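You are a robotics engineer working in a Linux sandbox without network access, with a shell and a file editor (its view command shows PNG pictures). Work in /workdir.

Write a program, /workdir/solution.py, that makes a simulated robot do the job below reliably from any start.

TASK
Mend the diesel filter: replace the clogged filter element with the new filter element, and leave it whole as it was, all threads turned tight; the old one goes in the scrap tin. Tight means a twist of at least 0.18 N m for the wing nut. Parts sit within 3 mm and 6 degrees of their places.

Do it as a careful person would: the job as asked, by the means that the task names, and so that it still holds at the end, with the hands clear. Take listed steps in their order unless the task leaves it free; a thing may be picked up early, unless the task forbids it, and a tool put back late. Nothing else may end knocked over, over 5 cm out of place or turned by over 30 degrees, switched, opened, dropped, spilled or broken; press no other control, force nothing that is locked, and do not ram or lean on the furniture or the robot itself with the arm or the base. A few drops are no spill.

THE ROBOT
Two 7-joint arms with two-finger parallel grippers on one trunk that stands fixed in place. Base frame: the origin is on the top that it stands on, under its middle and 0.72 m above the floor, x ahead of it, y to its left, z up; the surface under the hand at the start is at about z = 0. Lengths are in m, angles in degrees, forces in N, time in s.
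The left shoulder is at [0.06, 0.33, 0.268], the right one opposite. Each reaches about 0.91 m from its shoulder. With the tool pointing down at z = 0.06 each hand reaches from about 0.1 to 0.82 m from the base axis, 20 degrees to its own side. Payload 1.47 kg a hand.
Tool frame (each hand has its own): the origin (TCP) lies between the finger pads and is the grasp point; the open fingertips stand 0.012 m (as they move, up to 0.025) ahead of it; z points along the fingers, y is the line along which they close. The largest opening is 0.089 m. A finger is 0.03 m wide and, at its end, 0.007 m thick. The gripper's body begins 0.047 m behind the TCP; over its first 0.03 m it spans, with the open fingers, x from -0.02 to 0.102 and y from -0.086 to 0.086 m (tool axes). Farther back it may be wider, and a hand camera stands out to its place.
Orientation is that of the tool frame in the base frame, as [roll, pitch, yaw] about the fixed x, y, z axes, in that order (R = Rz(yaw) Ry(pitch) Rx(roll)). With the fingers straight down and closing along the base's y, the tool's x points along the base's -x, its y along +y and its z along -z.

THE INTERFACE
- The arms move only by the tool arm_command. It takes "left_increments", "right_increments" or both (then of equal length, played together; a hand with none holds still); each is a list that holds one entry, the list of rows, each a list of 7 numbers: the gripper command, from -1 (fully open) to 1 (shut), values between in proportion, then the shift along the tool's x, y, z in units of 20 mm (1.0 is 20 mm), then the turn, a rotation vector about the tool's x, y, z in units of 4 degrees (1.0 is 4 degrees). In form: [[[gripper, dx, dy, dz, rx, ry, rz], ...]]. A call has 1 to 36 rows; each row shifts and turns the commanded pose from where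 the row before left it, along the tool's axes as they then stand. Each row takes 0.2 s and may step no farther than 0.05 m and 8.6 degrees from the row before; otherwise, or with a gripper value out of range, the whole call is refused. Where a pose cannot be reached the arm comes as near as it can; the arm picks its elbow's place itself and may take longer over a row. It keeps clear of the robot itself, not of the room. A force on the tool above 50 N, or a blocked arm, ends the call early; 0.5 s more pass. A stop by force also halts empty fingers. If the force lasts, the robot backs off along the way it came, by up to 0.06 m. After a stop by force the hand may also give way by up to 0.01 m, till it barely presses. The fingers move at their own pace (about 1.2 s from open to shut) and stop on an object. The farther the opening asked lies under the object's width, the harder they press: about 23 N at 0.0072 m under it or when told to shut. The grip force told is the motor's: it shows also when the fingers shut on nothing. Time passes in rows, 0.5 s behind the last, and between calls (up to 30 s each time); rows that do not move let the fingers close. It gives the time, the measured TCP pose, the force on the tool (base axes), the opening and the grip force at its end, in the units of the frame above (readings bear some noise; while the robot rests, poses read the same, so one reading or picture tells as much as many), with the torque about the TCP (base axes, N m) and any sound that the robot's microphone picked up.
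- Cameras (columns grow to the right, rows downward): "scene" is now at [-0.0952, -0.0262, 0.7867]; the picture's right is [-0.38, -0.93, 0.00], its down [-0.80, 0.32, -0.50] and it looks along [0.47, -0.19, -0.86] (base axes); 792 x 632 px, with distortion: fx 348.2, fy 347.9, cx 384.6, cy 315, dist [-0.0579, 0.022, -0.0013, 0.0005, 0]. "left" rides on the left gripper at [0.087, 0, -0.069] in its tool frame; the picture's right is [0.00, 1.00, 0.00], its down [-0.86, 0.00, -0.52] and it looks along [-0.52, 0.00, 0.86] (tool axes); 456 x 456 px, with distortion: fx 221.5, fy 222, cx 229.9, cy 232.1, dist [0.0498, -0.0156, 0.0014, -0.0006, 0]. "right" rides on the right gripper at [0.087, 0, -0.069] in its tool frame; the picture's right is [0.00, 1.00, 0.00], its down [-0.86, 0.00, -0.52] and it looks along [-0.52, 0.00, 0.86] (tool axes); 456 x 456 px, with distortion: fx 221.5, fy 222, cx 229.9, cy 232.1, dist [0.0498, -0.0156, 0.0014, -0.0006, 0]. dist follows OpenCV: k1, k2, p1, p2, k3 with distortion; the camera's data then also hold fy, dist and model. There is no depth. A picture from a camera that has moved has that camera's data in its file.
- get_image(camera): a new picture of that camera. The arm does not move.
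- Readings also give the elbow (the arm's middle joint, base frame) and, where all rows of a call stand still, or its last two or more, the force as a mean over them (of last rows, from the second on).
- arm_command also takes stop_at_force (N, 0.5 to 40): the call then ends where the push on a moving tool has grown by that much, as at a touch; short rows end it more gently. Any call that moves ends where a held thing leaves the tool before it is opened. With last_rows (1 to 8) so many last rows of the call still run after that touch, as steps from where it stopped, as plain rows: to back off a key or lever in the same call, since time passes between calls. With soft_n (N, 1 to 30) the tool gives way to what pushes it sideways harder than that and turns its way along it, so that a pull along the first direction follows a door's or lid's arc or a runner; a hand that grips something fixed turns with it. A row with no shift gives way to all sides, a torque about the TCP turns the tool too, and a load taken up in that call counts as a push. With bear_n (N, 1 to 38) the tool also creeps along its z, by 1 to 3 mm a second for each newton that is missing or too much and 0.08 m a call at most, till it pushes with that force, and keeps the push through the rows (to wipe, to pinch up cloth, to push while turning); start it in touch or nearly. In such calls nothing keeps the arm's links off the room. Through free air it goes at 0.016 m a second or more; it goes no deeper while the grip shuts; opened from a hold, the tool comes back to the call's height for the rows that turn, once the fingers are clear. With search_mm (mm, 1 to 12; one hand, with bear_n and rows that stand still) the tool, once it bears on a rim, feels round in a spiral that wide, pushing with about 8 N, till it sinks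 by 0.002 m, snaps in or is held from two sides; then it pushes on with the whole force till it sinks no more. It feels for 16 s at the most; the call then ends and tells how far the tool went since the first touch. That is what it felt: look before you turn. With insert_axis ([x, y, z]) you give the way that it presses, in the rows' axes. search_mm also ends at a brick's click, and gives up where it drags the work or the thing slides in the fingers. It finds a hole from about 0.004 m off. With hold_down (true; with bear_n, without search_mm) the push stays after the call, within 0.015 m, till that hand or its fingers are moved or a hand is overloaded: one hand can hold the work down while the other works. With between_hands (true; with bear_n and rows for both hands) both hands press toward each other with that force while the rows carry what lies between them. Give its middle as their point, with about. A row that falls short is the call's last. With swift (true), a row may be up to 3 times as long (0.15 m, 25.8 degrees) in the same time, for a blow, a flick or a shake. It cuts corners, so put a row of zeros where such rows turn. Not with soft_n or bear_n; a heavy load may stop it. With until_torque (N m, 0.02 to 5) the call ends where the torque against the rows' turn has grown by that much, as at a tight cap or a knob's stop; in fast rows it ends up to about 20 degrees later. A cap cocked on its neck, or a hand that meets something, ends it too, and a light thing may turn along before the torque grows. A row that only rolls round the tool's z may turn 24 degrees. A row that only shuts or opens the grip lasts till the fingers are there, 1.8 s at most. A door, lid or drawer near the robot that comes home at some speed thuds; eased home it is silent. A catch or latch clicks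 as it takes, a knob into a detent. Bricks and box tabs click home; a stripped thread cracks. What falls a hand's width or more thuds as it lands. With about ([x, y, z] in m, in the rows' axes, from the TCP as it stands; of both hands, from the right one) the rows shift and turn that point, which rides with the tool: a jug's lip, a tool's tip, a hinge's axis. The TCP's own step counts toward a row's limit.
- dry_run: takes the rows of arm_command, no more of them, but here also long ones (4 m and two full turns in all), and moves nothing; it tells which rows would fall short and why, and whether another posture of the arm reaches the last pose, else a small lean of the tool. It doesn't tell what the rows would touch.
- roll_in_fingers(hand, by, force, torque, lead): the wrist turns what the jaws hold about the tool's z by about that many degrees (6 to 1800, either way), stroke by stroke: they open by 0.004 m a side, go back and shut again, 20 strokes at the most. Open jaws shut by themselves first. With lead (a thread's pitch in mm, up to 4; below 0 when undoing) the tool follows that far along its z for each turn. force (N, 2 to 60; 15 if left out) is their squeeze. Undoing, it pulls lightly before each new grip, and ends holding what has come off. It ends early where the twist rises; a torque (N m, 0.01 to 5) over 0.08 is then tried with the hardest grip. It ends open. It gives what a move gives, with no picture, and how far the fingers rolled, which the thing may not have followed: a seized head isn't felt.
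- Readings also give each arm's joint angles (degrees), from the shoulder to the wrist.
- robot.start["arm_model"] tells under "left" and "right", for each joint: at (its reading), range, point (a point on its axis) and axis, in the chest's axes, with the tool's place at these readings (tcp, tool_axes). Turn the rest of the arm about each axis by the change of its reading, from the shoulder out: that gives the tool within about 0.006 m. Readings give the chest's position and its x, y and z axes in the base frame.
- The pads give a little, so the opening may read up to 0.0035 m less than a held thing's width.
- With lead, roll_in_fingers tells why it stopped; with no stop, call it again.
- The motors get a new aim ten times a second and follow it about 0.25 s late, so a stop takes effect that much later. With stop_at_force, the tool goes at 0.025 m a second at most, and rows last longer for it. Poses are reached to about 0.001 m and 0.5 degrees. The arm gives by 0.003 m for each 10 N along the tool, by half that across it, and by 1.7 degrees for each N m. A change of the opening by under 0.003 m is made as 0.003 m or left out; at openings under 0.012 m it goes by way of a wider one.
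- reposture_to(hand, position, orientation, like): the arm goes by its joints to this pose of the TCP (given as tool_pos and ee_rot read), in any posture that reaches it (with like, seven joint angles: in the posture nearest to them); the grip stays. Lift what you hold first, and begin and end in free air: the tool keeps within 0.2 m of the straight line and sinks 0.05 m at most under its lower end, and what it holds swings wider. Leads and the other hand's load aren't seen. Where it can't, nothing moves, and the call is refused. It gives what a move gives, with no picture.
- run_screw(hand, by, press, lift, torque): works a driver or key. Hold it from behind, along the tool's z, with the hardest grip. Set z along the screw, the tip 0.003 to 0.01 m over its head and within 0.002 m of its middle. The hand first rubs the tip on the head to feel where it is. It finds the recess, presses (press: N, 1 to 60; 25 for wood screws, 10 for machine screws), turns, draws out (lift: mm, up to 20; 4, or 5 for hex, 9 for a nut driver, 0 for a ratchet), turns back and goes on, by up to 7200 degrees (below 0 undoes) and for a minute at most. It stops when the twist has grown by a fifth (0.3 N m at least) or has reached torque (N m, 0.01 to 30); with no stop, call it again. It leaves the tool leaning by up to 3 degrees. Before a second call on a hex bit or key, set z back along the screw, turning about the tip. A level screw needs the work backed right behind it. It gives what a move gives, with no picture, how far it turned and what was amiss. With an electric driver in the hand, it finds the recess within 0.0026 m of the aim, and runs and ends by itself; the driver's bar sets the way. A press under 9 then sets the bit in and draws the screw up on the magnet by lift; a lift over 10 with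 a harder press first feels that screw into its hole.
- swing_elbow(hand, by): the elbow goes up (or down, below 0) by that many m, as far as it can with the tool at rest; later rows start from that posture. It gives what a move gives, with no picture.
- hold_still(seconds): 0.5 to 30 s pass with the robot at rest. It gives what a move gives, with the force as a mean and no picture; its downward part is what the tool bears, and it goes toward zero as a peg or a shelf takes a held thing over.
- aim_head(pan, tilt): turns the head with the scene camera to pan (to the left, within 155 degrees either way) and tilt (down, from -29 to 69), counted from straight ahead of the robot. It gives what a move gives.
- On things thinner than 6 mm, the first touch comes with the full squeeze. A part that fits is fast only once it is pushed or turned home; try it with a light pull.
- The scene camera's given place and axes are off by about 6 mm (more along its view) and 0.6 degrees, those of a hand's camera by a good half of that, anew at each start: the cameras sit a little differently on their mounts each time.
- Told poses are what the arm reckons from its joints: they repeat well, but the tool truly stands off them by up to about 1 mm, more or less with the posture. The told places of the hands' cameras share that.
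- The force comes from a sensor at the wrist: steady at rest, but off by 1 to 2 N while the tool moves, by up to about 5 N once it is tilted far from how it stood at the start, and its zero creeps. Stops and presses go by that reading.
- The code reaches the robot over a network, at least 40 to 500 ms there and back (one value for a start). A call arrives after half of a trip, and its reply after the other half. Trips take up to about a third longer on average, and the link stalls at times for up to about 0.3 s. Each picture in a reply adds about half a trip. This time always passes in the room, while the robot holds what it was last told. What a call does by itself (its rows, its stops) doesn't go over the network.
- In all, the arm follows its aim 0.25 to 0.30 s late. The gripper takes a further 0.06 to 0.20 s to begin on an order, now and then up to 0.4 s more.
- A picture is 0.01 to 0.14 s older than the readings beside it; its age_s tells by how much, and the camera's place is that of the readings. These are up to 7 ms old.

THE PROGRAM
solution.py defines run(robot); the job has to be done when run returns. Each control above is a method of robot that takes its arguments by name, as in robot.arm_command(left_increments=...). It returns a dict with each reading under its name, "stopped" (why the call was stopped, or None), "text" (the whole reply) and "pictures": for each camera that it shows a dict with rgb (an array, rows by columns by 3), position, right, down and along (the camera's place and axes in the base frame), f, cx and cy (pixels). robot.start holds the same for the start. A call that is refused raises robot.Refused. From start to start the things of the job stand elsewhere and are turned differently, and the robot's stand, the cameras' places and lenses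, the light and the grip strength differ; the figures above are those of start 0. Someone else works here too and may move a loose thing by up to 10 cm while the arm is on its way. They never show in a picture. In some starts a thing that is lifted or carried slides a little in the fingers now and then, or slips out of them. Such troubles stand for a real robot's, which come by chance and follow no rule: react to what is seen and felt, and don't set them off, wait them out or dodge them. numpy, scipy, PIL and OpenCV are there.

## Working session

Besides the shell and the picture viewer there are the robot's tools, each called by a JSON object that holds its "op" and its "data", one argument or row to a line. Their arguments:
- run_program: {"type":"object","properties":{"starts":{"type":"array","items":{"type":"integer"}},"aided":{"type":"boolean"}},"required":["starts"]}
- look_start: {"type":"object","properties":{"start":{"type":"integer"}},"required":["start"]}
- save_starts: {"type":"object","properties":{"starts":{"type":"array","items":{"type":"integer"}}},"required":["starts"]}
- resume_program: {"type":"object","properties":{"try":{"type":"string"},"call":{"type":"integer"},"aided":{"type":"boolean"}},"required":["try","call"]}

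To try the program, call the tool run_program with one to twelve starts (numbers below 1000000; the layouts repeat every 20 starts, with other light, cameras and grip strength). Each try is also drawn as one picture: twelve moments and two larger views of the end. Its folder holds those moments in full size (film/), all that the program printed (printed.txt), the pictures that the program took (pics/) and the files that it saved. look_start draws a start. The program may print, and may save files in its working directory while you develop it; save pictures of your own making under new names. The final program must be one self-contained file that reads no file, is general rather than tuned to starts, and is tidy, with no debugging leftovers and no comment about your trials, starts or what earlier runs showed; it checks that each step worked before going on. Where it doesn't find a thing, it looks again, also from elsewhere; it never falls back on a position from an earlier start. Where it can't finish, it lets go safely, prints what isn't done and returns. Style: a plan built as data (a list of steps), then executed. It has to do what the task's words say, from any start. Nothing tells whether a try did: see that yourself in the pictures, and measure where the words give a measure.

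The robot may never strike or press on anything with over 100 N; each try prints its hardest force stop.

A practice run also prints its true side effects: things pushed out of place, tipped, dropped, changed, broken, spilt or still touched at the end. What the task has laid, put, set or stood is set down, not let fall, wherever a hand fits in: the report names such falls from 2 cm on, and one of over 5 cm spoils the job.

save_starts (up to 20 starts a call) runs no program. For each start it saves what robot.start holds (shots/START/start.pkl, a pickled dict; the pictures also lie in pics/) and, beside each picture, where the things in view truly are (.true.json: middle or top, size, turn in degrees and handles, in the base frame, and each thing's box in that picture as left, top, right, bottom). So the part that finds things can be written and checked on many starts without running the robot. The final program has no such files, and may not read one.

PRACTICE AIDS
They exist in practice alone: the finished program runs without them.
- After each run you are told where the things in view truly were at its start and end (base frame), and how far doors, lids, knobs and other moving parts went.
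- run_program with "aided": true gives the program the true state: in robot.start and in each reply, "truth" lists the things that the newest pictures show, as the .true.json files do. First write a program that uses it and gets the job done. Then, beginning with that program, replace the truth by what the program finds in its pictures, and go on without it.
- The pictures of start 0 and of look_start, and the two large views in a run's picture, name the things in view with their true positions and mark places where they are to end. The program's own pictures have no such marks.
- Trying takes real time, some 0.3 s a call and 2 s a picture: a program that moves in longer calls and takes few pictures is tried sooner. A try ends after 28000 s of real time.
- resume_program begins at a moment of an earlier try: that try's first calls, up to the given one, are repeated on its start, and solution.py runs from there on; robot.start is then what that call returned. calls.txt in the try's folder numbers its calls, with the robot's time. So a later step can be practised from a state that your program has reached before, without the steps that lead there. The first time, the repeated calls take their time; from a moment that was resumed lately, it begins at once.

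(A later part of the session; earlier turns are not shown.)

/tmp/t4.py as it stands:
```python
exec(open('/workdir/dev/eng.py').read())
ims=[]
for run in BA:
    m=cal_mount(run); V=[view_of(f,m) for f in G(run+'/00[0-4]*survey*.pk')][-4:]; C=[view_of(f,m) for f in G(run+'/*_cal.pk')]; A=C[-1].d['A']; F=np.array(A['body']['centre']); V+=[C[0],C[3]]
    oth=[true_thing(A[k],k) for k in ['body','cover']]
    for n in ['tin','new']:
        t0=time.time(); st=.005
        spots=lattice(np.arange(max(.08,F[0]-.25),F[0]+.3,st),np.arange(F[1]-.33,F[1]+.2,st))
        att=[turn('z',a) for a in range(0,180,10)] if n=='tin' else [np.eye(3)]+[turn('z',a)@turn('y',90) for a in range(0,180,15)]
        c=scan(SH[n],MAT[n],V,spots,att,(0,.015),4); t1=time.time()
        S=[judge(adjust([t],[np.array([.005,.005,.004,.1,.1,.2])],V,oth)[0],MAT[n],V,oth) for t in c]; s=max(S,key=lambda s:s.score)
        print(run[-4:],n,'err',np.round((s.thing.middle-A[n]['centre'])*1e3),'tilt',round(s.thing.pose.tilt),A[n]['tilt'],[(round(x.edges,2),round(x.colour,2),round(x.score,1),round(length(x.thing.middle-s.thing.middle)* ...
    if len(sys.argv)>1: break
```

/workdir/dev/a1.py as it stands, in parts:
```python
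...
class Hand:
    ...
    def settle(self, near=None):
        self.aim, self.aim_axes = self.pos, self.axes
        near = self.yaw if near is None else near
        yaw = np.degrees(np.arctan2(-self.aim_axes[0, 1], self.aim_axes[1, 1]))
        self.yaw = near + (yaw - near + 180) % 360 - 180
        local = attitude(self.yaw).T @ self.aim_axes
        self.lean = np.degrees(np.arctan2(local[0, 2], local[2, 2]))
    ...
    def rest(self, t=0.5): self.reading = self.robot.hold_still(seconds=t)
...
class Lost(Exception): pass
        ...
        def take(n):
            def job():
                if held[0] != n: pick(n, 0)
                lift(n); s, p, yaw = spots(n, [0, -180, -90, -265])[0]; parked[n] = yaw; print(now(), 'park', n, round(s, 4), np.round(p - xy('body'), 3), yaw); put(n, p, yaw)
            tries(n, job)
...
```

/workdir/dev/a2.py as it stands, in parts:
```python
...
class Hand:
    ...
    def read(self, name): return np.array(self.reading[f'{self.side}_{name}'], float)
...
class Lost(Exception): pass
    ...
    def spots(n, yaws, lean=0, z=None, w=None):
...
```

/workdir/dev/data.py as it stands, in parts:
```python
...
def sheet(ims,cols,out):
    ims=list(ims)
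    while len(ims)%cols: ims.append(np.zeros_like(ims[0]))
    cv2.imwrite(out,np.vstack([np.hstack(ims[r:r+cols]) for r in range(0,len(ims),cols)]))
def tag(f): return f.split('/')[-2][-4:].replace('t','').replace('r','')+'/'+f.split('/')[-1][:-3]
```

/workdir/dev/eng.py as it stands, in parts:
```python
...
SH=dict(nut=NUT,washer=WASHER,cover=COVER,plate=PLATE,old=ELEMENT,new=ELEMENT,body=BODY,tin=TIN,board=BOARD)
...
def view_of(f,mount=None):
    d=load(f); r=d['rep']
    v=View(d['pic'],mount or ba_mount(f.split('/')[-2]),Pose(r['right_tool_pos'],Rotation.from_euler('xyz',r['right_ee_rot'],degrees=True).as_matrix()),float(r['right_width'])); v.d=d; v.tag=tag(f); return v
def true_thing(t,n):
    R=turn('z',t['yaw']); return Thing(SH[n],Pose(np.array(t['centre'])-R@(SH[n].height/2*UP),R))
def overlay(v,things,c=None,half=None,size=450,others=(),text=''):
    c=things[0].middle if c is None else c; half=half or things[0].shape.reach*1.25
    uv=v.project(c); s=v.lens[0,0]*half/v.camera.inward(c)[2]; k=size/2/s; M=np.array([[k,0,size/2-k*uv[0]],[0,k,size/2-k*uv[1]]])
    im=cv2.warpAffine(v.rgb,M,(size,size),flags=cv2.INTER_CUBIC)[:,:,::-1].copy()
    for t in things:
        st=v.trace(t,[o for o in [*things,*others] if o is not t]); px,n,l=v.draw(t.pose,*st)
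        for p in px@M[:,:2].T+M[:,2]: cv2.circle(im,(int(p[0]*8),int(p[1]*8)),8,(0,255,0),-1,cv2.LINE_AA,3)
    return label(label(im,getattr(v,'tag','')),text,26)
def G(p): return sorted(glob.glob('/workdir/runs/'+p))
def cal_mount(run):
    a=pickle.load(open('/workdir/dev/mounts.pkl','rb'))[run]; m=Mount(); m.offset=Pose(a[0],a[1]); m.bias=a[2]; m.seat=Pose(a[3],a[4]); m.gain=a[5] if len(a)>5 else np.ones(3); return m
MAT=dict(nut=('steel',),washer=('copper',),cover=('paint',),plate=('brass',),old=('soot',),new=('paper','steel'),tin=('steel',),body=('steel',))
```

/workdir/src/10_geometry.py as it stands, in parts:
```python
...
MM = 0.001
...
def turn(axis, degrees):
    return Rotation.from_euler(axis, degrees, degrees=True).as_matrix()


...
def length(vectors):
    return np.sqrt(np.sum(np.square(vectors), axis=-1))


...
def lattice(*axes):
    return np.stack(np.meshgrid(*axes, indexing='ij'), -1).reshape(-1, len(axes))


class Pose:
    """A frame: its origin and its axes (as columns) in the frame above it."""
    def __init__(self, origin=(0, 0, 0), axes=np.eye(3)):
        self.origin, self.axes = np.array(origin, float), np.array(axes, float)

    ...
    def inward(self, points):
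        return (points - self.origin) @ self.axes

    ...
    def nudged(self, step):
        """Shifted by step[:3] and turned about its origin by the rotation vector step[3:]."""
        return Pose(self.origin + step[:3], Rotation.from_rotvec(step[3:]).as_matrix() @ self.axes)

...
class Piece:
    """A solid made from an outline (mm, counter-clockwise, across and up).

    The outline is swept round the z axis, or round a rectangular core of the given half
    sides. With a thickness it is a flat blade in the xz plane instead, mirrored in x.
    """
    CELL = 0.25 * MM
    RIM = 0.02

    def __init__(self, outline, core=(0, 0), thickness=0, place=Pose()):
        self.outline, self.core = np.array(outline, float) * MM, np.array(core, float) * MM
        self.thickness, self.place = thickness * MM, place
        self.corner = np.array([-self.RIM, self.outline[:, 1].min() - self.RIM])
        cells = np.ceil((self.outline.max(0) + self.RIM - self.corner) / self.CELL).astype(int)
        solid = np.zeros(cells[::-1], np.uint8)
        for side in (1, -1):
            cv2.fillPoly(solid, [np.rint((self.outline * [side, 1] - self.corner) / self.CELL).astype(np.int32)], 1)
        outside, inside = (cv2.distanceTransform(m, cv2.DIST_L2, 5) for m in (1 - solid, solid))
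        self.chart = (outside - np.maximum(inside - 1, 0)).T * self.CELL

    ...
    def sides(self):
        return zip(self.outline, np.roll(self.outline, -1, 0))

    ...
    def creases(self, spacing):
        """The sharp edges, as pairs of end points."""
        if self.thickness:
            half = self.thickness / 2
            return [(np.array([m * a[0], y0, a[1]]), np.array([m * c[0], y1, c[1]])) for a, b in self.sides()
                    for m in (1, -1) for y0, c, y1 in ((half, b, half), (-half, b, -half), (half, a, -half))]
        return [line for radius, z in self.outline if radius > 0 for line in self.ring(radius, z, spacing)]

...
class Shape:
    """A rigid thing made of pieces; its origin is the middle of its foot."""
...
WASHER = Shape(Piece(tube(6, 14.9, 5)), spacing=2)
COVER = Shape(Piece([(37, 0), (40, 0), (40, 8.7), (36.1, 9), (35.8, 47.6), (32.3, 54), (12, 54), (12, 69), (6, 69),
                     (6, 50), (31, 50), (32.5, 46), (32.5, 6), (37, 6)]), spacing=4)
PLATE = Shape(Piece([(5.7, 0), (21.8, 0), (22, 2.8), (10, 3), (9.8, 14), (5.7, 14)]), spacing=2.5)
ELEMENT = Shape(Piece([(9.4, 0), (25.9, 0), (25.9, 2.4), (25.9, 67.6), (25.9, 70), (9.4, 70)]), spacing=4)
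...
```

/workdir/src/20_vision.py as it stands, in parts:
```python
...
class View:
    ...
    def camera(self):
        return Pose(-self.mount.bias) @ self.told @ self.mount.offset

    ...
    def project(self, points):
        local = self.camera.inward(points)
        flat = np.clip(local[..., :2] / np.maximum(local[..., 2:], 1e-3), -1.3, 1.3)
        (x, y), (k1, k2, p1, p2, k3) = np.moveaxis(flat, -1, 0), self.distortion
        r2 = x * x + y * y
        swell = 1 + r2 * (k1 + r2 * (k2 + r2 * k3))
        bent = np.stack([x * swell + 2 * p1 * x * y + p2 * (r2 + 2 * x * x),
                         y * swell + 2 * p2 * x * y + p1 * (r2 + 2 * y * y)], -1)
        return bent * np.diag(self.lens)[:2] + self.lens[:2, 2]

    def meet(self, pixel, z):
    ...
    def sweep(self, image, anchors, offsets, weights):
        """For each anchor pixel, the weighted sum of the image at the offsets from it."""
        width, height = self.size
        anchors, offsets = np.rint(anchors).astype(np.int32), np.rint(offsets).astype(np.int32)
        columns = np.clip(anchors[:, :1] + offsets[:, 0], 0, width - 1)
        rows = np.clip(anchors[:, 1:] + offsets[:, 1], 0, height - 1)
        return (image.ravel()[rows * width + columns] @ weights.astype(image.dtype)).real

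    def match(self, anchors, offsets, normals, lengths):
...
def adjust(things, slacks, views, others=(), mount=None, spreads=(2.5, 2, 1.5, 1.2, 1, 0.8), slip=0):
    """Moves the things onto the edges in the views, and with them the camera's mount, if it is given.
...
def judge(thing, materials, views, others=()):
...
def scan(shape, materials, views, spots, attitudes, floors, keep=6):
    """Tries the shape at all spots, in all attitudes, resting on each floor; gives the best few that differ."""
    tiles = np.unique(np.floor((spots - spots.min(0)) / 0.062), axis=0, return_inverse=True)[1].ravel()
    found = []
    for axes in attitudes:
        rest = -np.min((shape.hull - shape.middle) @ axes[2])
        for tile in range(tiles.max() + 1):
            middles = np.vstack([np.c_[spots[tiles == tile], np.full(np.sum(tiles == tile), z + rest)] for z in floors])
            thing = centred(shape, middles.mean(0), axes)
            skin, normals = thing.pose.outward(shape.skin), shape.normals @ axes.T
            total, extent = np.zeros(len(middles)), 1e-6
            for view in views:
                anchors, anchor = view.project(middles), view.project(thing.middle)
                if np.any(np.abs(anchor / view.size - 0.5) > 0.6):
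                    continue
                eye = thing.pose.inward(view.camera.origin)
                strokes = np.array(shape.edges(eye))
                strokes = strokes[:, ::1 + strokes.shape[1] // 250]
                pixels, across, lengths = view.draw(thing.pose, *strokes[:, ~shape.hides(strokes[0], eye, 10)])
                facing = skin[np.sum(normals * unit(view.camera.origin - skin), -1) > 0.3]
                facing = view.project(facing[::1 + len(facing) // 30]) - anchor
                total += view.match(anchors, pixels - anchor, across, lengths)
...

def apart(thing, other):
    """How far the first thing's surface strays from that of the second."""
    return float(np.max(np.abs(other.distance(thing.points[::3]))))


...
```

```bash
cd /workdir; export OMP_NUM_THREADS=1 OPENBLAS_NUM_THREADS=1; python3 -m cProfile -s tottime /tmp/t4.py 1 | head -30
```

```text
art1 tin err [-2.  2.  4.] tilt 3 12 [(0.48, 0.06, 8.6, 0), (0.32, -0.1, -0.2, 103), (0.32, -0.83, -9.8, 254), (0.34, 0.02, 2.1, 20)] 24+1s
art1 new err [-0. -0.  0.] tilt 92 90 [(0.62, 0.36, 13.6, 0), (0.28, 0.1, 0.2, 17), (0.34, 0.24, 3.5, 21), (0.29, 0.22, 1.3, 19)] 21+1s
         7016875 function calls (7002145 primitive calls) in 47.825 seconds

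   Ordered by: internal time

   ncalls  tottime  percall  cumtime  percall filename:lineno(function)
    20132    6.277    0.000   10.004    0.000 20_vision.py:192(sweep)
    45792    5.172    0.000   12.747    0.000 20_vision.py:85(project)
    98329    3.367    0.000    3.696    0.000 _methods.py:98(_clip)
        2    2.664    1.332   44.414   22.207 20_vision.py:271(scan)
    11854    2.628    0.000    3.632    0.000 10_geometry.py:88(distance)
    10546    2.584    0.000    8.939    0.001 10_geometry.py:181(hides)
   158617    2.421    0.000    2.421    0.000 {method 'reduce' of 'numpy.ufunc' objects}
   170511    1.603    0.000    1.603    0.000 10_geometry.py:45(outward)
    73629    1.225    0.000    1.225    0.000 10_geometry.py:48(inward)
    45794    0.873    0.000    0.989    0.000 shape_base.py:380(stack)
   134004    0.860    0.000    2.292    0.000 10_geometry.py:51(__matmul__)
    97919    0.859    0.000    1.226    0.000 numeric.py:1420(normalize_axis_tuple)
   484194    0.788    0.000    0.788    0.000 {built-in method numpy.array}
    10346    0.764    0.000    5.400    0.001 20_vision.py:161(draw)
    65698    0.726    0.000    2.588    0.000 10_geometry.py:23(length)
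    10354    0.597    0.000    2.247    0.000 10_geometry.py:129(strokes)
    66724    0.593    0.000    3.260    0.000 20_vision.py:76(camera)
    46716    0.589    0.000    2.048    0.000 numeric.py:1482(moveaxis)
   102319    0.556    0.000    2.555    0.000 fromnumeric.py:69(_wrapreduction)
    10186    0.546    0.000    1.075    0.000 10_geometry.py:116(contours)
    98329    0.485    0.000    4.643    0.000 fromnumeric.py:2241(clip)
    31232    0.478    0.000    1.608    0.000 10_geometry.py:27(unit)
    10546    0.417    0.000    0.607    0.000 function_base.py:26(linspace)
```

```bash
cd /workdir; grep -n "odd\|def survey\|survey" dev/a2.py | cut -c1-260; python3 - <<'E'
s=open('/workdir/src/20_vision.py').read()
s=s.replace('''        local = self.camera.inward(points)
        flat = np.clip(local[..., :2] / np.maximum(local[..., 2:], 1e-3), -1.3, 1.3)
        (x, y), (k1, k2, p1, p2, k3) = np.moveaxis(flat, -1, 0), self.distortion
        r2 = x * x + y * y
        swell = 1 + r2 * (k1 + r2 * (k2 + r2 * k3))
        bent = np.stack([x * swell + 2 * p1 * x * y + p2 * (r2 + 2 * x * x),
                         y * swell + 2 * p2 * x * y + p1 * (r2 + 2 * y * y)], -1)
        return bent * np.diag(self.lens)[:2] + self.lens[:2, 2]
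''','''        local, (k1, k2, p1, p2, k3) = self.camera.inward(points), self.distortion
        flat = local[..., :2] / np.maximum(local[..., 2:], 1e-3)
        r2 = np.minimum(flat[..., :1] ** 2 + flat[..., 1:] ** 2, 2.5)
        swell = 1 + r2 * (k1 + r2 * (k2 + r2 * k3)) + 2 * (p2 * flat[..., :1] + p1 * flat[..., 1:])
        return (flat * swell + r2 * [p2, p1]) * self.lens.diagonal()[:2] + self.lens[:2, 2]
''')
s=s.replace('''        width, height = self.size
        anchors, offsets = np.rint(anchors).astype(np.int32), np.rint(offsets).astype(np.int32)
        columns = np.clip(anchors[:, :1] + offsets[:, 0], 0, width - 1)
        rows = np.clip(anchors[:, 1:] + offsets[:, 1], 0, height - 1)
        return (image.ravel()[rows * width + columns] @ weights.astype(image.dtype)).real
''','''        anchors, offsets = (np.rint(p).astype(int) @ [1, self.size[0]] for p in (anchors, offsets))
        return (np.take(image, anchors[:, None] + offsets, mode='clip') @ weights.astype(image.dtype)).real
''')
s=s.replace('''    tiles = np.unique(np.floor((spots - spots.min(0)) / 0.062), axis=0, return_inverse=True)[1].ravel()
''','''    side = 0.27 * min(view.camera.origin[2] for view in views)
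    count = np.ceil(np.ptp(spots, axis=0) / side + 1e-6)
    cells = np.floor((spots - spots.min(0)) * count / (np.ptp(spots, axis=0) + 1e-6))
    tiles = np.unique(cells @ [1, count[0]], return_inverse=True)[1]
''')
s=s.replace("if np.any(np.abs(anchor / view.size - 0.5) > 0.6):","if np.any(np.abs(anchor / view.size - [0.5, 0.4]) > 0.5):")
open('/workdir/src/20_vision.py','w').write(s)
s=open('/workdir/src/10_geometry.py').read()
s=s.replace("    return np.sqrt(np.sum(np.square(vectors), axis=-1))","    return np.sqrt(np.einsum('...i,...i', vectors, vectors))")
open('/workdir/src/10_geometry.py','w').write(s)
s=open('/workdir/dev/eng.py').read()
s="import os; os.environ['OMP_NUM_THREADS']=os.environ['OPENBLAS_NUM_THREADS']='1'\n"+s+"cv2.setNumThreads(1)\n"
open('/workdir/dev/eng.py','w').write(s)
E
cat > /tmp/t5.py <<'E'
exec(open('/workdir/dev/eng.py').read())
def directions(step,most):
    return [turn('z',a)@turn('y',t) for t in np.arange(0,most+1,step) for a in np.linspace(0,360 if t<most or most>90 else 180,max(1,round((360 if t<most or most>90 else 180)*np.sin(np.radians(t))/step)),endpoint=False)]
ATT=dict(cover=directions(22.5,180),plate=directions(22.5,180),washer=directions(22.5,90),old=directions(18,90),new=directions(18,90),
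 nut=[turn('z',a)@R for a in np.arange(0,180,20) for R in [turn('x',t) for t in range(-150,181,30)]+[turn('y',t) for t in (-55,-28,28,55)]])
rng=np.random.default_rng(0); ims=[]
fs=G('013*/*_odd_near.pk'); part=int(sys.argv[1])
for f in fs[part::2]:
    run=f.split('/')[-2]; m=cal_mount(run); k=int(f.split('/')[-1][:3]); n=f.split('/')[-1].split('_')[1]
    V=[view_of(g,m) for j in range(k-3,k) for g in G(f'{run}/{j:03d}_*odd.pk')]; near=view_of(f,m); A=near.d['A']; t=A[n]
    oth=[true_thing(A[q],q) for q in A if q!=n and q!='board' and (A[q]['tilt']<15 or A[q]['tilt']>170)]
    c=np.array(t['centre'][:2])+rng.uniform(-.02,.02,2); g=np.arange(-.03,.031,.0025); t0=time.time()
    C=scan(SH[n],MAT[n],V,c+lattice(g,g),ATT[n],(0,.005,.01,.015,.021,.027),6); t1=time.time()
    S=[judge(adjust([x],[np.array([.005,.005,.005,.25,.25,.25])],V,oth)[0],MAT[n],V,oth) for x in C]; s=max(S,key=lambda s:s.score)
    e=(s.thing.middle-t['centre'])*1e3; dt=s.thing.pose.tilt-t['tilt']
    if n in('old','new','washer'): dt=min(dt,180-s.thing.pose.tilt-t['tilt'],key=abs)
    print('OK ' if length(e)<3 and abs(dt)<5 else 'BAD',tag(f)[:-9],len(V),np.round(e),t['tilt'],round(dt),S.index(s),[(round(x.edges,2),round(x.colour,2),round(x.score,1),round(apart(x.thing,s.thing)*1e3)) for x in sorted(S,key=lambda x:-x.score)[:3]],'%.0f+%.0fs'%(t1-t0,time.time()-t1),flush=True)
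E
(python3 /tmp/t5.py 0 > /tmp/o0 2>&1 & python3 /tmp/t5.py 1 > /tmp/o1 2>&1; wait); cat /tmp/o0 /tmp/o1
```

```text
215:    def survey(tag):
217:            h.move(at(F0[:2] + d, 0.38), yaw, 0); h.rest(); snap('survey_' + tag)
230:        h.move([0.38, -0.02, 0.37], 0); snap('survey0')
232:        survey('ref')
272:                    if not any(t['name'] == NAMES[n] for t in pickle.load(open(f'{cnt[0] - 1:03d}_{n}_fell.pk', 'rb'))['truth']): survey(n)
274:                    odd = 8 < T(n)['tilt'] < 172 or (T(n)['tilt'] > 90 and n in ('nut', 'plate', 'cover'))
275:                    if odd or mode == 'tilted' or np.hypot(*C(n)[:2]) < 0.14 or T(n)['foot_top_z'][0] < -0.02 or np.linalg.norm(xy(n) - xy('body')) < 0.06:
276:                        if T(n)['foot_top_z'][0] > -0.05: views(n, 'odd')
279:                if n in ('washer', 'plate', 'new'): survey(n)
OK  40/032_nut 3 [ 1. -0. -0.] 0 0 0 [(0.69, -0.22, 9.1, 0), (0.55, -0.15, 6.1, 4), (0.55, -0.13, 6.0, 8)] 3+1s
BAD 40/106_old 3 [-1.  1. -2.] 90 -10 0 [(0.48, 0.71, 12.9, 0), (0.42, 0.84, 11.4, 10), (0.32, 0.72, 6.8, 19)] 2+1s
OK  42/025_nut 3 [ 0.  1. -0.] 119 -2 0 [(0.56, -0.16, 6.1, 0), (0.46, -0.05, 4.1, 7), (0.43, -0.21, 2.1, 8)] 2+1s
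OK  42/088_plate 3 [-0.  0. -0.] 180 -1 2 [(0.88, 0.12, 17.5, 0), (0.88, 0.12, 17.5, 1), (0.88, 0.12, 17.5, 0)] 2+1s
OK  42/121_new 3 [-1.  0.  0.] 0 1 0 [(0.77, -0.12, 16.8, 0), (0.57, -0.15, 8.2, 18), (0.53, -0.23, 6.5, 16)] 2+1s
OK  47/102_plate 3 [0. 0. 2.] 0 1 0 [(0.79, 0.82, 20.7, 0), (0.75, 0.79, 19.3, 2), (0.72, 0.77, 18.3, 4)] 2+1s
OK  47/135_new 3 [1. 1. 1.] 90 1 0 [(0.64, 0.66, 17.8, 0), (0.49, 0.51, 11.1, 8), (0.51, 0.41, 10.4, 8)] 2+1s
BAD 49/068_cover 3 [0. 2. 6.] 13 5 1 [(0.43, 0.42, 11.7, 0), (0.42, 0.41, 11.5, 19), (0.35, 0.39, 7.5, 19)] 2+1s
OK  49/106_old 3 [-0.  1.  2.] 90 1 0 [(0.6, 0.5, 14.0, 0), (0.45, 0.55, 10.0, 12), (0.37, 0.48, 7.1, 15)] 2+1s
OK  51/032_nut 3 [-1. -1.  1.] 57 2 0 [(0.64, -0.36, 6.4, 0), (0.53, -0.34, 3.8, 5), (0.41, -0.19, 1.5, 17)] 3+1s
OK  52/032_nut 3 [ 0. -0. -0.] 119 -4 0 [(0.55, -0.22, 5.4, 0), (0.52, -0.25, 4.3, 4), (0.46, -0.25, 2.7, 6)] 3+1s
OK  53/057_washer 3 [-1.  1. -0.] 0 2 0 [(0.82, 0.63, 16.5, 0), (0.82, 0.61, 16.4, 1), (0.81, 0.59, 16.1, 2)] 2+1s
OK  53/108_old 3 [-1.  0.  0.] 0 0 0 [(0.82, 0.83, 28.6, 0), (0.49, 0.66, 13.6, 19), (0.47, 0.73, 13.5, 19)] 2+1s
OK  54/032_nut 3 [-0. -1.  1.] 99 4 1 [(0.61, -0.34, 6.7, 0), (0.55, -0.32, 5.1, 3), (0.49, -0.37, 2.9, 8)] 3+1s
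OK  55/032_nut 3 [-1. -1.  0.] 0 2 0 [(0.67, -0.08, 9.3, 0), (0.55, -0.02, 6.4, 6), (0.54, -0.05, 5.9, 6)] 3+1s
BAD 57/056_washer 3 [ 2. -0. -2.] 0 29 2 [(0.71, 0.44, 12.6, 0), (0.7, 0.37, 11.8, 16), (0.69, 0.34, 11.3, 16)] 1+1s
OK  57/094_plate 3 [ 1. -1. -1.] 0 1 0 [(0.77, 0.88, 19.9, 0), (0.75, 0.86, 19.2, 2), (0.66, 0.84, 16.6, 5)] 2+0s
OK  59/032_nut 3 [ 0. -1.  1.] 0 1 0 [(0.64, 0.14, 10.8, 0), (0.56, 0.09, 8.1, 6), (0.5, 0.17, 6.9, 11)] 3+1s
OK  59/098_old 3 [ 1. -1. -0.] 90 1 0 [(0.56, 0.78, 15.6, 0), (0.38, 0.79, 9.7, 10), (0.36, 0.79, 8.9, 5)] 2+1s
BAD 40/069_cover 3 [-7.  8. 21.] 97 -8 0 [(0.37, 0.36, 7.0, 0), (0.32, 0.36, 5.9, 27), (0.23, 0.32, 0.4, 36)] 2+1s
BAD 40/125_new 3 [6. 3. 7.] 90 -1 0 [(0.31, 0.57, 5.6, 0), (0.27, 0.62, 5.1, 19), (0.31, 0.39, 4.1, 13)] 2+1s
OK  42/051_washer 3 [-1. -1.  1.] 43 3 0 [(0.68, 0.64, 11.4, 0), (0.67, 0.59, 11.1, 3), (0.6, 0.44, 9.0, 4)] 1+1s
OK  42/102_old 3 [-1. -0. -1.] 90 -1 0 [(0.65, 0.45, 15.0, 0), (0.5, 0.48, 10.9, 10), (0.28, 0.48, 3.3, 17)] 1+1s
BAD 47/078_cover 3 [-0. -1.  0.] 28 -5 0 [(0.4, 0.69, 14.0, 0), (0.37, 0.69, 12.4, 13), (0.29, 0.63, 7.4, 20)] 2+1s
BAD 47/116_old 3 [ 1. -1. -1.] 104 -6 0 [(0.52, 0.45, 11.5, 0), (0.48, 0.41, 9.8, 7), (0.31, 0.45, 4.1, 16)] 2+1s
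OK  49/032_nut 3 [0. 1. 1.] 19 -1 0 [(0.62, 0.1, 8.7, 0), (0.48, -0.01, 4.5, 9), (0.48, -0.03, 4.5, 6)] 3+1s
OK  49/092_plate 3 [ 1.  0. -0.] 0 1 2 [(0.78, 0.61, 20.8, 0), (0.74, 0.63, 19.5, 2), (0.73, 0.63, 19.3, 2)] 2+1s
BAD 49/118_new 3 [-2. -0.  5.] 90 -3 0 [(0.62, 0.58, 17.9, 0), (0.55, 0.58, 13.2, 4), (0.32, 0.61, 7.3, 41)] 2+1s
BAD 51/056_washer 3 [ -11.  -16. -103.] 0 19 1 [(0.65, 0.72, 5.1, 0), (0.57, 0.68, 4.0, 5), (0.46, 0.66, 3.0, 10)] 1+0s
OK  52/056_washer 3 [-2. -0. -2.] 0 1 2 [(0.87, 0.5, 14.8, 0), (0.88, 0.51, 14.5, 7), (0.87, 0.49, 14.2, 4)] 1+0s
OK  53/071_cover 3 [-0.  1.  2.] 142 -4 1 [(0.41, 0.62, 15.2, 0), (0.3, 0.61, 8.1, 41), (0.29, 0.63, 7.8, 34)] 2+2s
OK  53/127_new 3 [-1.  0.  0.] 0 0 0 [(0.83, 0.34, 23.6, 0), (0.52, 0.18, 9.8, 20), (0.5, 0.19, 9.3, 19)] 2+1s
OK  54/076_cover 3 [ 1. -0.  0.] 25 0 1 [(0.7, 0.66, 27.3, 0), (0.36, 0.59, 10.5, 20), (0.29, 0.49, 6.3, 35)] 2+1s
BAD 57/032_nut 3 [ 0. -0.  2.] 0 29 2 [(0.44, 0.0, 4.1, 0), (0.4, 0.05, 3.2, 9), (0.4, 0.05, 3.1, 17)] 3+1s
BAD 57/070_cover 3 [-14.  10.  12.] 142 -123 4 [(0.45, 0.54, 14.8, 0), (0.39, 0.44, 13.4, 32), (0.39, 0.35, 11.1, 29)] 2+1s
BAD 57/109_old 3 [-1. -5. -2.] 0 6 1 [(0.7, 0.72, 19.0, 0), (0.68, 0.74, 17.8, 14), (0.69, 0.74, 17.7, 14)] 2+1s
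OK  59/056_washer 3 [ 1. -1.  1.] 180 -1 0 [(0.83, 0.91, 17.2, 0), (0.82, 0.92, 17.2, 3), (0.82, 0.9, 17.1, 3)] 1+1s
OK  59/117_new 3 [-1. -2. -0.] 94 -4 0 [(0.48, 0.54, 11.3, 0), (0.33, 0.39, 5.2, 37), (0.3, 0.43, 4.1, 21)] 2+1s
```

```bash
cd /workdir; cat > /tmp/t6.py <<'E'
exec(open('/tmp/t5.py').read().split('rng=')[0])
rng=np.random.default_rng(0); ims=[]
for p in sys.argv[1:]:
    f=G('013_start'+p+'*')[0]
    run=f.split('/')[-2]; m=cal_mount(run); k=int(f.split('/')[-1][:3]); n=f.split('/')[-1].split('_')[1]
    V=[view_of(g,m) for j in range(k-3,k) for g in G(f'{run}/{j:03d}_*odd.pk')]; near=view_of(f,m); A=near.d['A']; t=A[n]
    oth=[true_thing(A[q],q) for q in A if q!=n and q!='board' and (A[q]['tilt']<15 or A[q]['tilt']>170)]
    c=np.array(t['centre'][:2])+rng.uniform(-.02,.02,2); g=np.arange(-.03,.031,.0025); t0=time.time()
    C=scan(SH[n],MAT[n],V,c+lattice(g,g),ATT[n],(0,.005,.01,.015,.021,.027),6); t1=time.time()
    S=[judge(adjust([x],[np.array([.005,.005,.005,.25,.25,.25])],V,oth)[0],MAT[n],V,oth) for x in C]; s=max(S,key=lambda s:s.score)
    ims+=[overlay(v,[s.thing],c=np.array(t['centre']),half=SH[n].reach*1.4,size=300,others=oth,text=f"{t['centre']} {t['tilt']}") for v in V]
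sheet(ims,6,'/tmp/m.png')
E
python3 /tmp/t6.py 40/106 49/068 57/056 40/069 40/125 47/078 51/056 57/032 57/070 57/109 53/071 47/116
```

```text
(no output)
```

View /tmp/m.png

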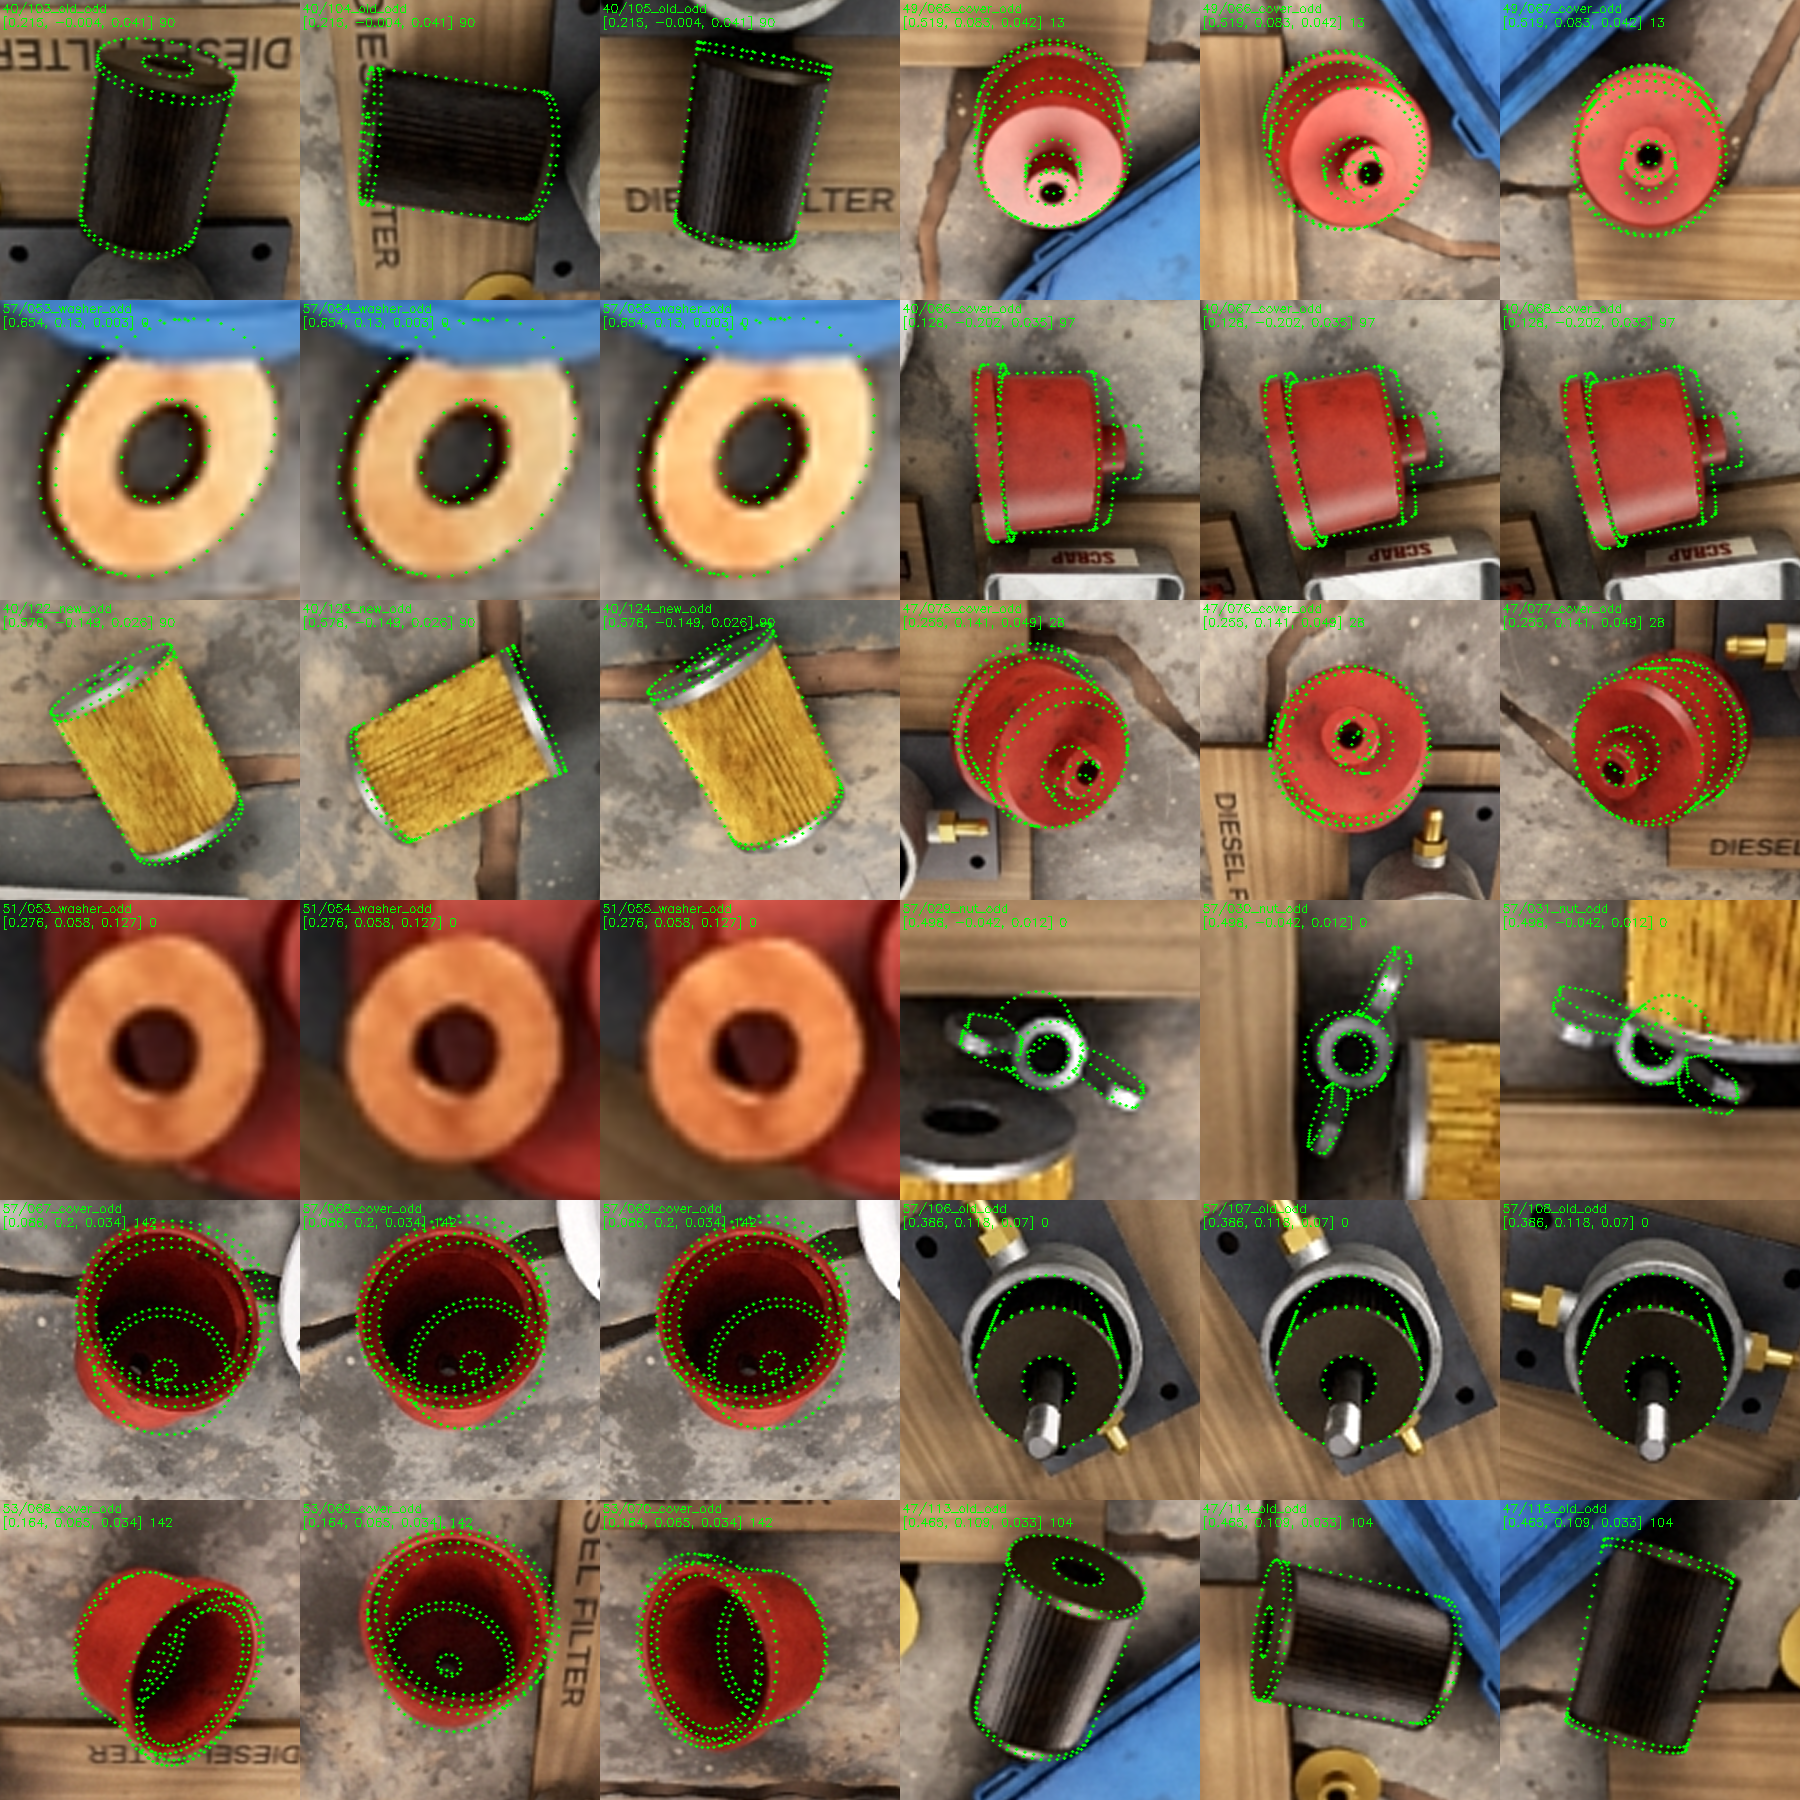

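```bash
cd /workdir; python3 - <<'E'
s=open('/workdir/src/10_geometry.py').read()
s=s.replace('''    sides. With a thickness it is a flat blade in the xz plane instead, mirrored in x.
''','''    sides. With a thickness it is a flat blade in the xz plane instead, mirrored in x.
    So many last corners of the outline as `dark` tells lie too deep inside to be seen.
''')
s=s.replace("def __init__(self, outline, core=(0, 0), thickness=0, place=Pose()):","def __init__(self, outline, core=(0, 0), thickness=0, dark=0, place=Pose()):")
s=s.replace("self.thickness, self.place = thickness * MM, place","self.thickness, self.lit, self.place = thickness * MM, self.outline[:len(outline) - dark], place")
s=s.replace("for radius, z in self.outline if radius > 0","for radius, z in self.lit if radius > 0")
a=s.index("COVER = Shape"); b=s.index("PLATE = Shape")
s=s[:a]+'''COVER = Shape(Piece([(32.5, 6), (37, 6), (37, 0), (40, 0), (40, 8.7), (36.1, 9), (35.8, 47.6), (32.3, 54), (12, 54),
                     (12, 69), (6, 69), (6, 50), (32.5, 50)], dark=2), spacing=4)
'''+s[b:]
open('/workdir/src/10_geometry.py','w').write(s)
s=open('/workdir/src/20_vision.py').read()
s=s.replace('''def apart(''','''def settle(starts, materials, views, others, slack=(0.01,) * 3 + (0.4,) * 3, rounds=2):
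    """Fits each of the starting things to the views; then shakes the best fit, to get it out of a false rest."""
    def fit(thing):
        return judge(adjust([thing], [slack], views, others, spreads=(4, 3.5, 3, 2.5, 2, 1.5, 1.2, 1, 0.8))[0],
                     materials, views, others)

    best = max(map(fit, starts), key=lambda sighting: sighting.score)
    shakes = np.diag(np.minimum(slack, [0.004] * 3 + [0.2] * 3))
    for _ in range(rounds):
        tried = [fit(best.thing.nudged(step)) for step in (*shakes, *-shakes) if length(step * [1, 1, 1, .02, .02, .02]) > 2 * MM]
        before, best = best, max([best, *tried], key=lambda sighting: sighting.score)
        if best.score < before.score + 0.5:
            break
    return best


def apart(''')
open('/workdir/src/20_vision.py','w').write(s)
s=open('/tmp/t5.py').read()
a=s.index("    S=[judge"); b=s.index("    e=(s.thing")
s=s[:a]+"    s0=settle(C,MAT[n],V,oth,rounds=0); s=settle([s0.thing],MAT[n],V,oth); base=max(length(a.camera.origin-V[0].camera.origin) for a in V)\n"+s[b:]
a=s.index("S.index(s)"); b=s.index(",'%.0f+%.0fs'")
s=s[:a]+"'base %.2f'%base,[(round(x.edges,2),round(x.colour,2),round(x.score,1)) for x in (s0,s)]"+s[b:]
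open('/tmp/t5.py','w').write(s)
E
(python3 /tmp/t5.py 0 > /tmp/o0 2>&1 & python3 /tmp/t5.py 1 > /tmp/o1 2>&1; wait); cat /tmp/o0 /tmp/o1 | sort -k2.8
```

```text
OK  57/070_cover 3 [ 1. -0. -1.] 142 0 base 0.03 [(0.54, 0.4, 19.9), (0.67, 0.47, 28.2)] 1+6s
OK  53/071_cover 3 [0. 1. 2.] 142 0 base 0.15 [(0.53, 0.64, 21.7), (0.54, 0.66, 22.6)] 2+7s
OK  42/121_new 3 [-1.  0.  0.] 0 1 base 0.15 [(0.78, -0.11, 17.1), (0.79, -0.1, 17.6)] 2+6s
OK  42/051_washer 3 [-1. -1.  1.] 43 4 base 0.15 [(0.68, 0.64, 11.4), (0.67, 0.65, 11.5)] 1+2s
OK  59/032_nut 3 [ 0. -1.  1.] 0 1 base 0.15 [(0.64, 0.13, 10.8), (0.65, 0.15, 11.0)] 3+3s
OK  40/032_nut 3 [ 1. -0. -0.] 0 1 base 0.15 [(0.69, -0.22, 9.2), (0.69, -0.22, 9.2)] 3+4s
OK  57/032_nut 3 [ 1. -1. -0.] 0 0 base 0.16 [(0.6, -0.02, 8.3), (0.6, -0.02, 8.3)] 2+3s
OK  54/032_nut 3 [-0. -1.  1.] 99 2 base 0.15 [(0.63, -0.34, 7.1), (0.63, -0.34, 7.1)] 2+3s
OK  51/032_nut 3 [-1. -1.  1.] 57 2 base 0.08 [(0.64, -0.37, 6.3), (0.64, -0.36, 6.3)] 3+3s
OK  55/032_nut 3 [-1. -1. -0.] 0 2 base 0.14 [(0.67, -0.06, 9.3), (0.68, -0.07, 9.4)] 2+3s
OK  49/032_nut 3 [0. 1. 0.] 19 -4 base 0.15 [(0.63, 0.1, 9.1), (0.63, 0.11, 9.1)] 2+5s
OK  42/102_old 3 [-1. -0. -1.] 90 -1 base 0.15 [(0.65, 0.45, 15.2), (0.66, 0.49, 15.6)] 1+3s
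OK  49/092_plate 3 [ 1.  0. -0.] 0 1 base 0.15 [(0.78, 0.61, 21.0), (0.78, 0.62, 21.1)] 2+3s
OK  47/102_plate 3 [0. 0. 1.] 0 1 base 0.16 [(0.79, 0.82, 20.7), (0.79, 0.82, 20.8)] 2+2s
OK  57/094_plate 3 [ 1. -0. -1.] 0 1 base 0.11 [(0.77, 0.88, 19.9), (0.77, 0.89, 20.0)] 2+2s
OK  40/125_new 3 [ 2. -0. -0.] 90 0 base 0.15 [(0.58, 0.55, 14.8), (0.64, 0.72, 19.2)] 1+4s
OK  47/135_new 3 [0. 1. 1.] 90 0 base 0.16 [(0.67, 0.66, 18.9), (0.67, 0.65, 19.0)] 2+3s
OK  42/025_nut 3 [ 0.  0. -1.] 119 -2 base 0.15 [(0.56, -0.16, 6.0), (0.56, -0.16, 6.1)] 2+4s
OK  54/076_cover 3 [ 0. -0.  0.] 25 0 base 0.13 [(0.71, 0.66, 27.9), (0.72, 0.66, 28.1)] 2+3s
OK  47/116_old 3 [ 0. -0.  1.] 104 0 base 0.16 [(0.68, 0.44, 16.7), (0.67, 0.44, 16.6)] 1+3s
OK  40/106_old 3 [ 2.  1. -0.] 90 -2 base 0.15 [(0.6, 0.84, 17.2), (0.6, 0.85, 17.3)] 2+5s
OK  49/106_old 3 [-0.  0.  1.] 90 0 base 0.14 [(0.59, 0.52, 14.1), (0.61, 0.53, 14.7)] 1+5s
OK  59/056_washer 3 [ 1. -1.  1.] 180 -1 base 0.15 [(0.83, 0.91, 17.2), (0.83, 0.93, 17.4)] 1+2s
OK  59/117_new 3 [ 0. -2.  1.] 94 0 base 0.15 [(0.53, 0.56, 13.2), (0.55, 0.73, 15.7)] 2+4s
OK  53/127_new 3 [-1.  0.  0.] 0 0 base 0.15 [(0.83, 0.34, 23.7), (0.83, 0.36, 23.9)] 2+4s
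OK  53/057_washer 3 [-1.  1. -0.] 0 3 base 0.15 [(0.82, 0.63, 16.6), (0.82, 0.62, 16.5)] 2+2s
OK  47/078_cover 3 [ 0.  0. -0.] 28 0 base 0.16 [(0.48, 0.73, 17.9), (0.65, 0.73, 26.8)] 2+6s
OK  49/068_cover 3 [0. 1. 1.] 13 0 base 0.15 [(0.74, 0.46, 27.9), (0.74, 0.46, 28.1)] 2+4s
OK  49/118_new 3 [-0.  1. -0.] 90 0 base 0.03 [(0.65, 0.62, 19.3), (0.63, 0.77, 19.7)] 2+3s
OK  59/098_old 3 [ 1. -1.  0.] 90 1 base 0.15 [(0.55, 0.79, 15.7), (0.55, 0.79, 15.7)] 2+5s
OK  53/108_old 3 [-1.  0.  0.] 0 0 base 0.15 [(0.82, 0.83, 28.6), (0.82, 0.83, 28.8)] 2+2s
OK  42/088_plate 3 [-0.  0. -0.] 180 -1 base 0.15 [(0.88, 0.12, 17.5), (0.88, 0.12, 17.6)] 2+2s
OK  40/069_cover 3 [ 1. -1.  2.] 97 2 base 0.01 [(0.42, 0.46, 11.6), (0.73, 0.67, 26.8)] 2+6s
OK  57/109_old 3 [-1. -1. -1.] 0 3 base 0.05 [(0.71, 0.74, 20.3), (0.7, 0.75, 20.4)] 2+8s
BAD 52/032_nut 3 [ 0. -0.  0.] 119 -6 base 0.15 [(0.55, -0.22, 5.5), (0.55, -0.22, 5.4)] 2+3s
BAD 57/056_washer 3 [  8.  -2. -16.] 0 21 base 0.01 [(0.79, 0.51, 15.5), (0.85, 0.53, 17.4)] 1+2s
BAD 51/056_washer 3 [ -9. -10. -82.] 0 14 base 0.01 [(0.63, 0.67, 5.1), (0.59, 0.71, 5.8)] 1+3s
BAD 52/056_washer 3 [-2. -0. -3.] 0 5 base 0.01 [(0.87, 0.5, 14.9), (0.87, 0.51, 15.0)] 1+2s
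```

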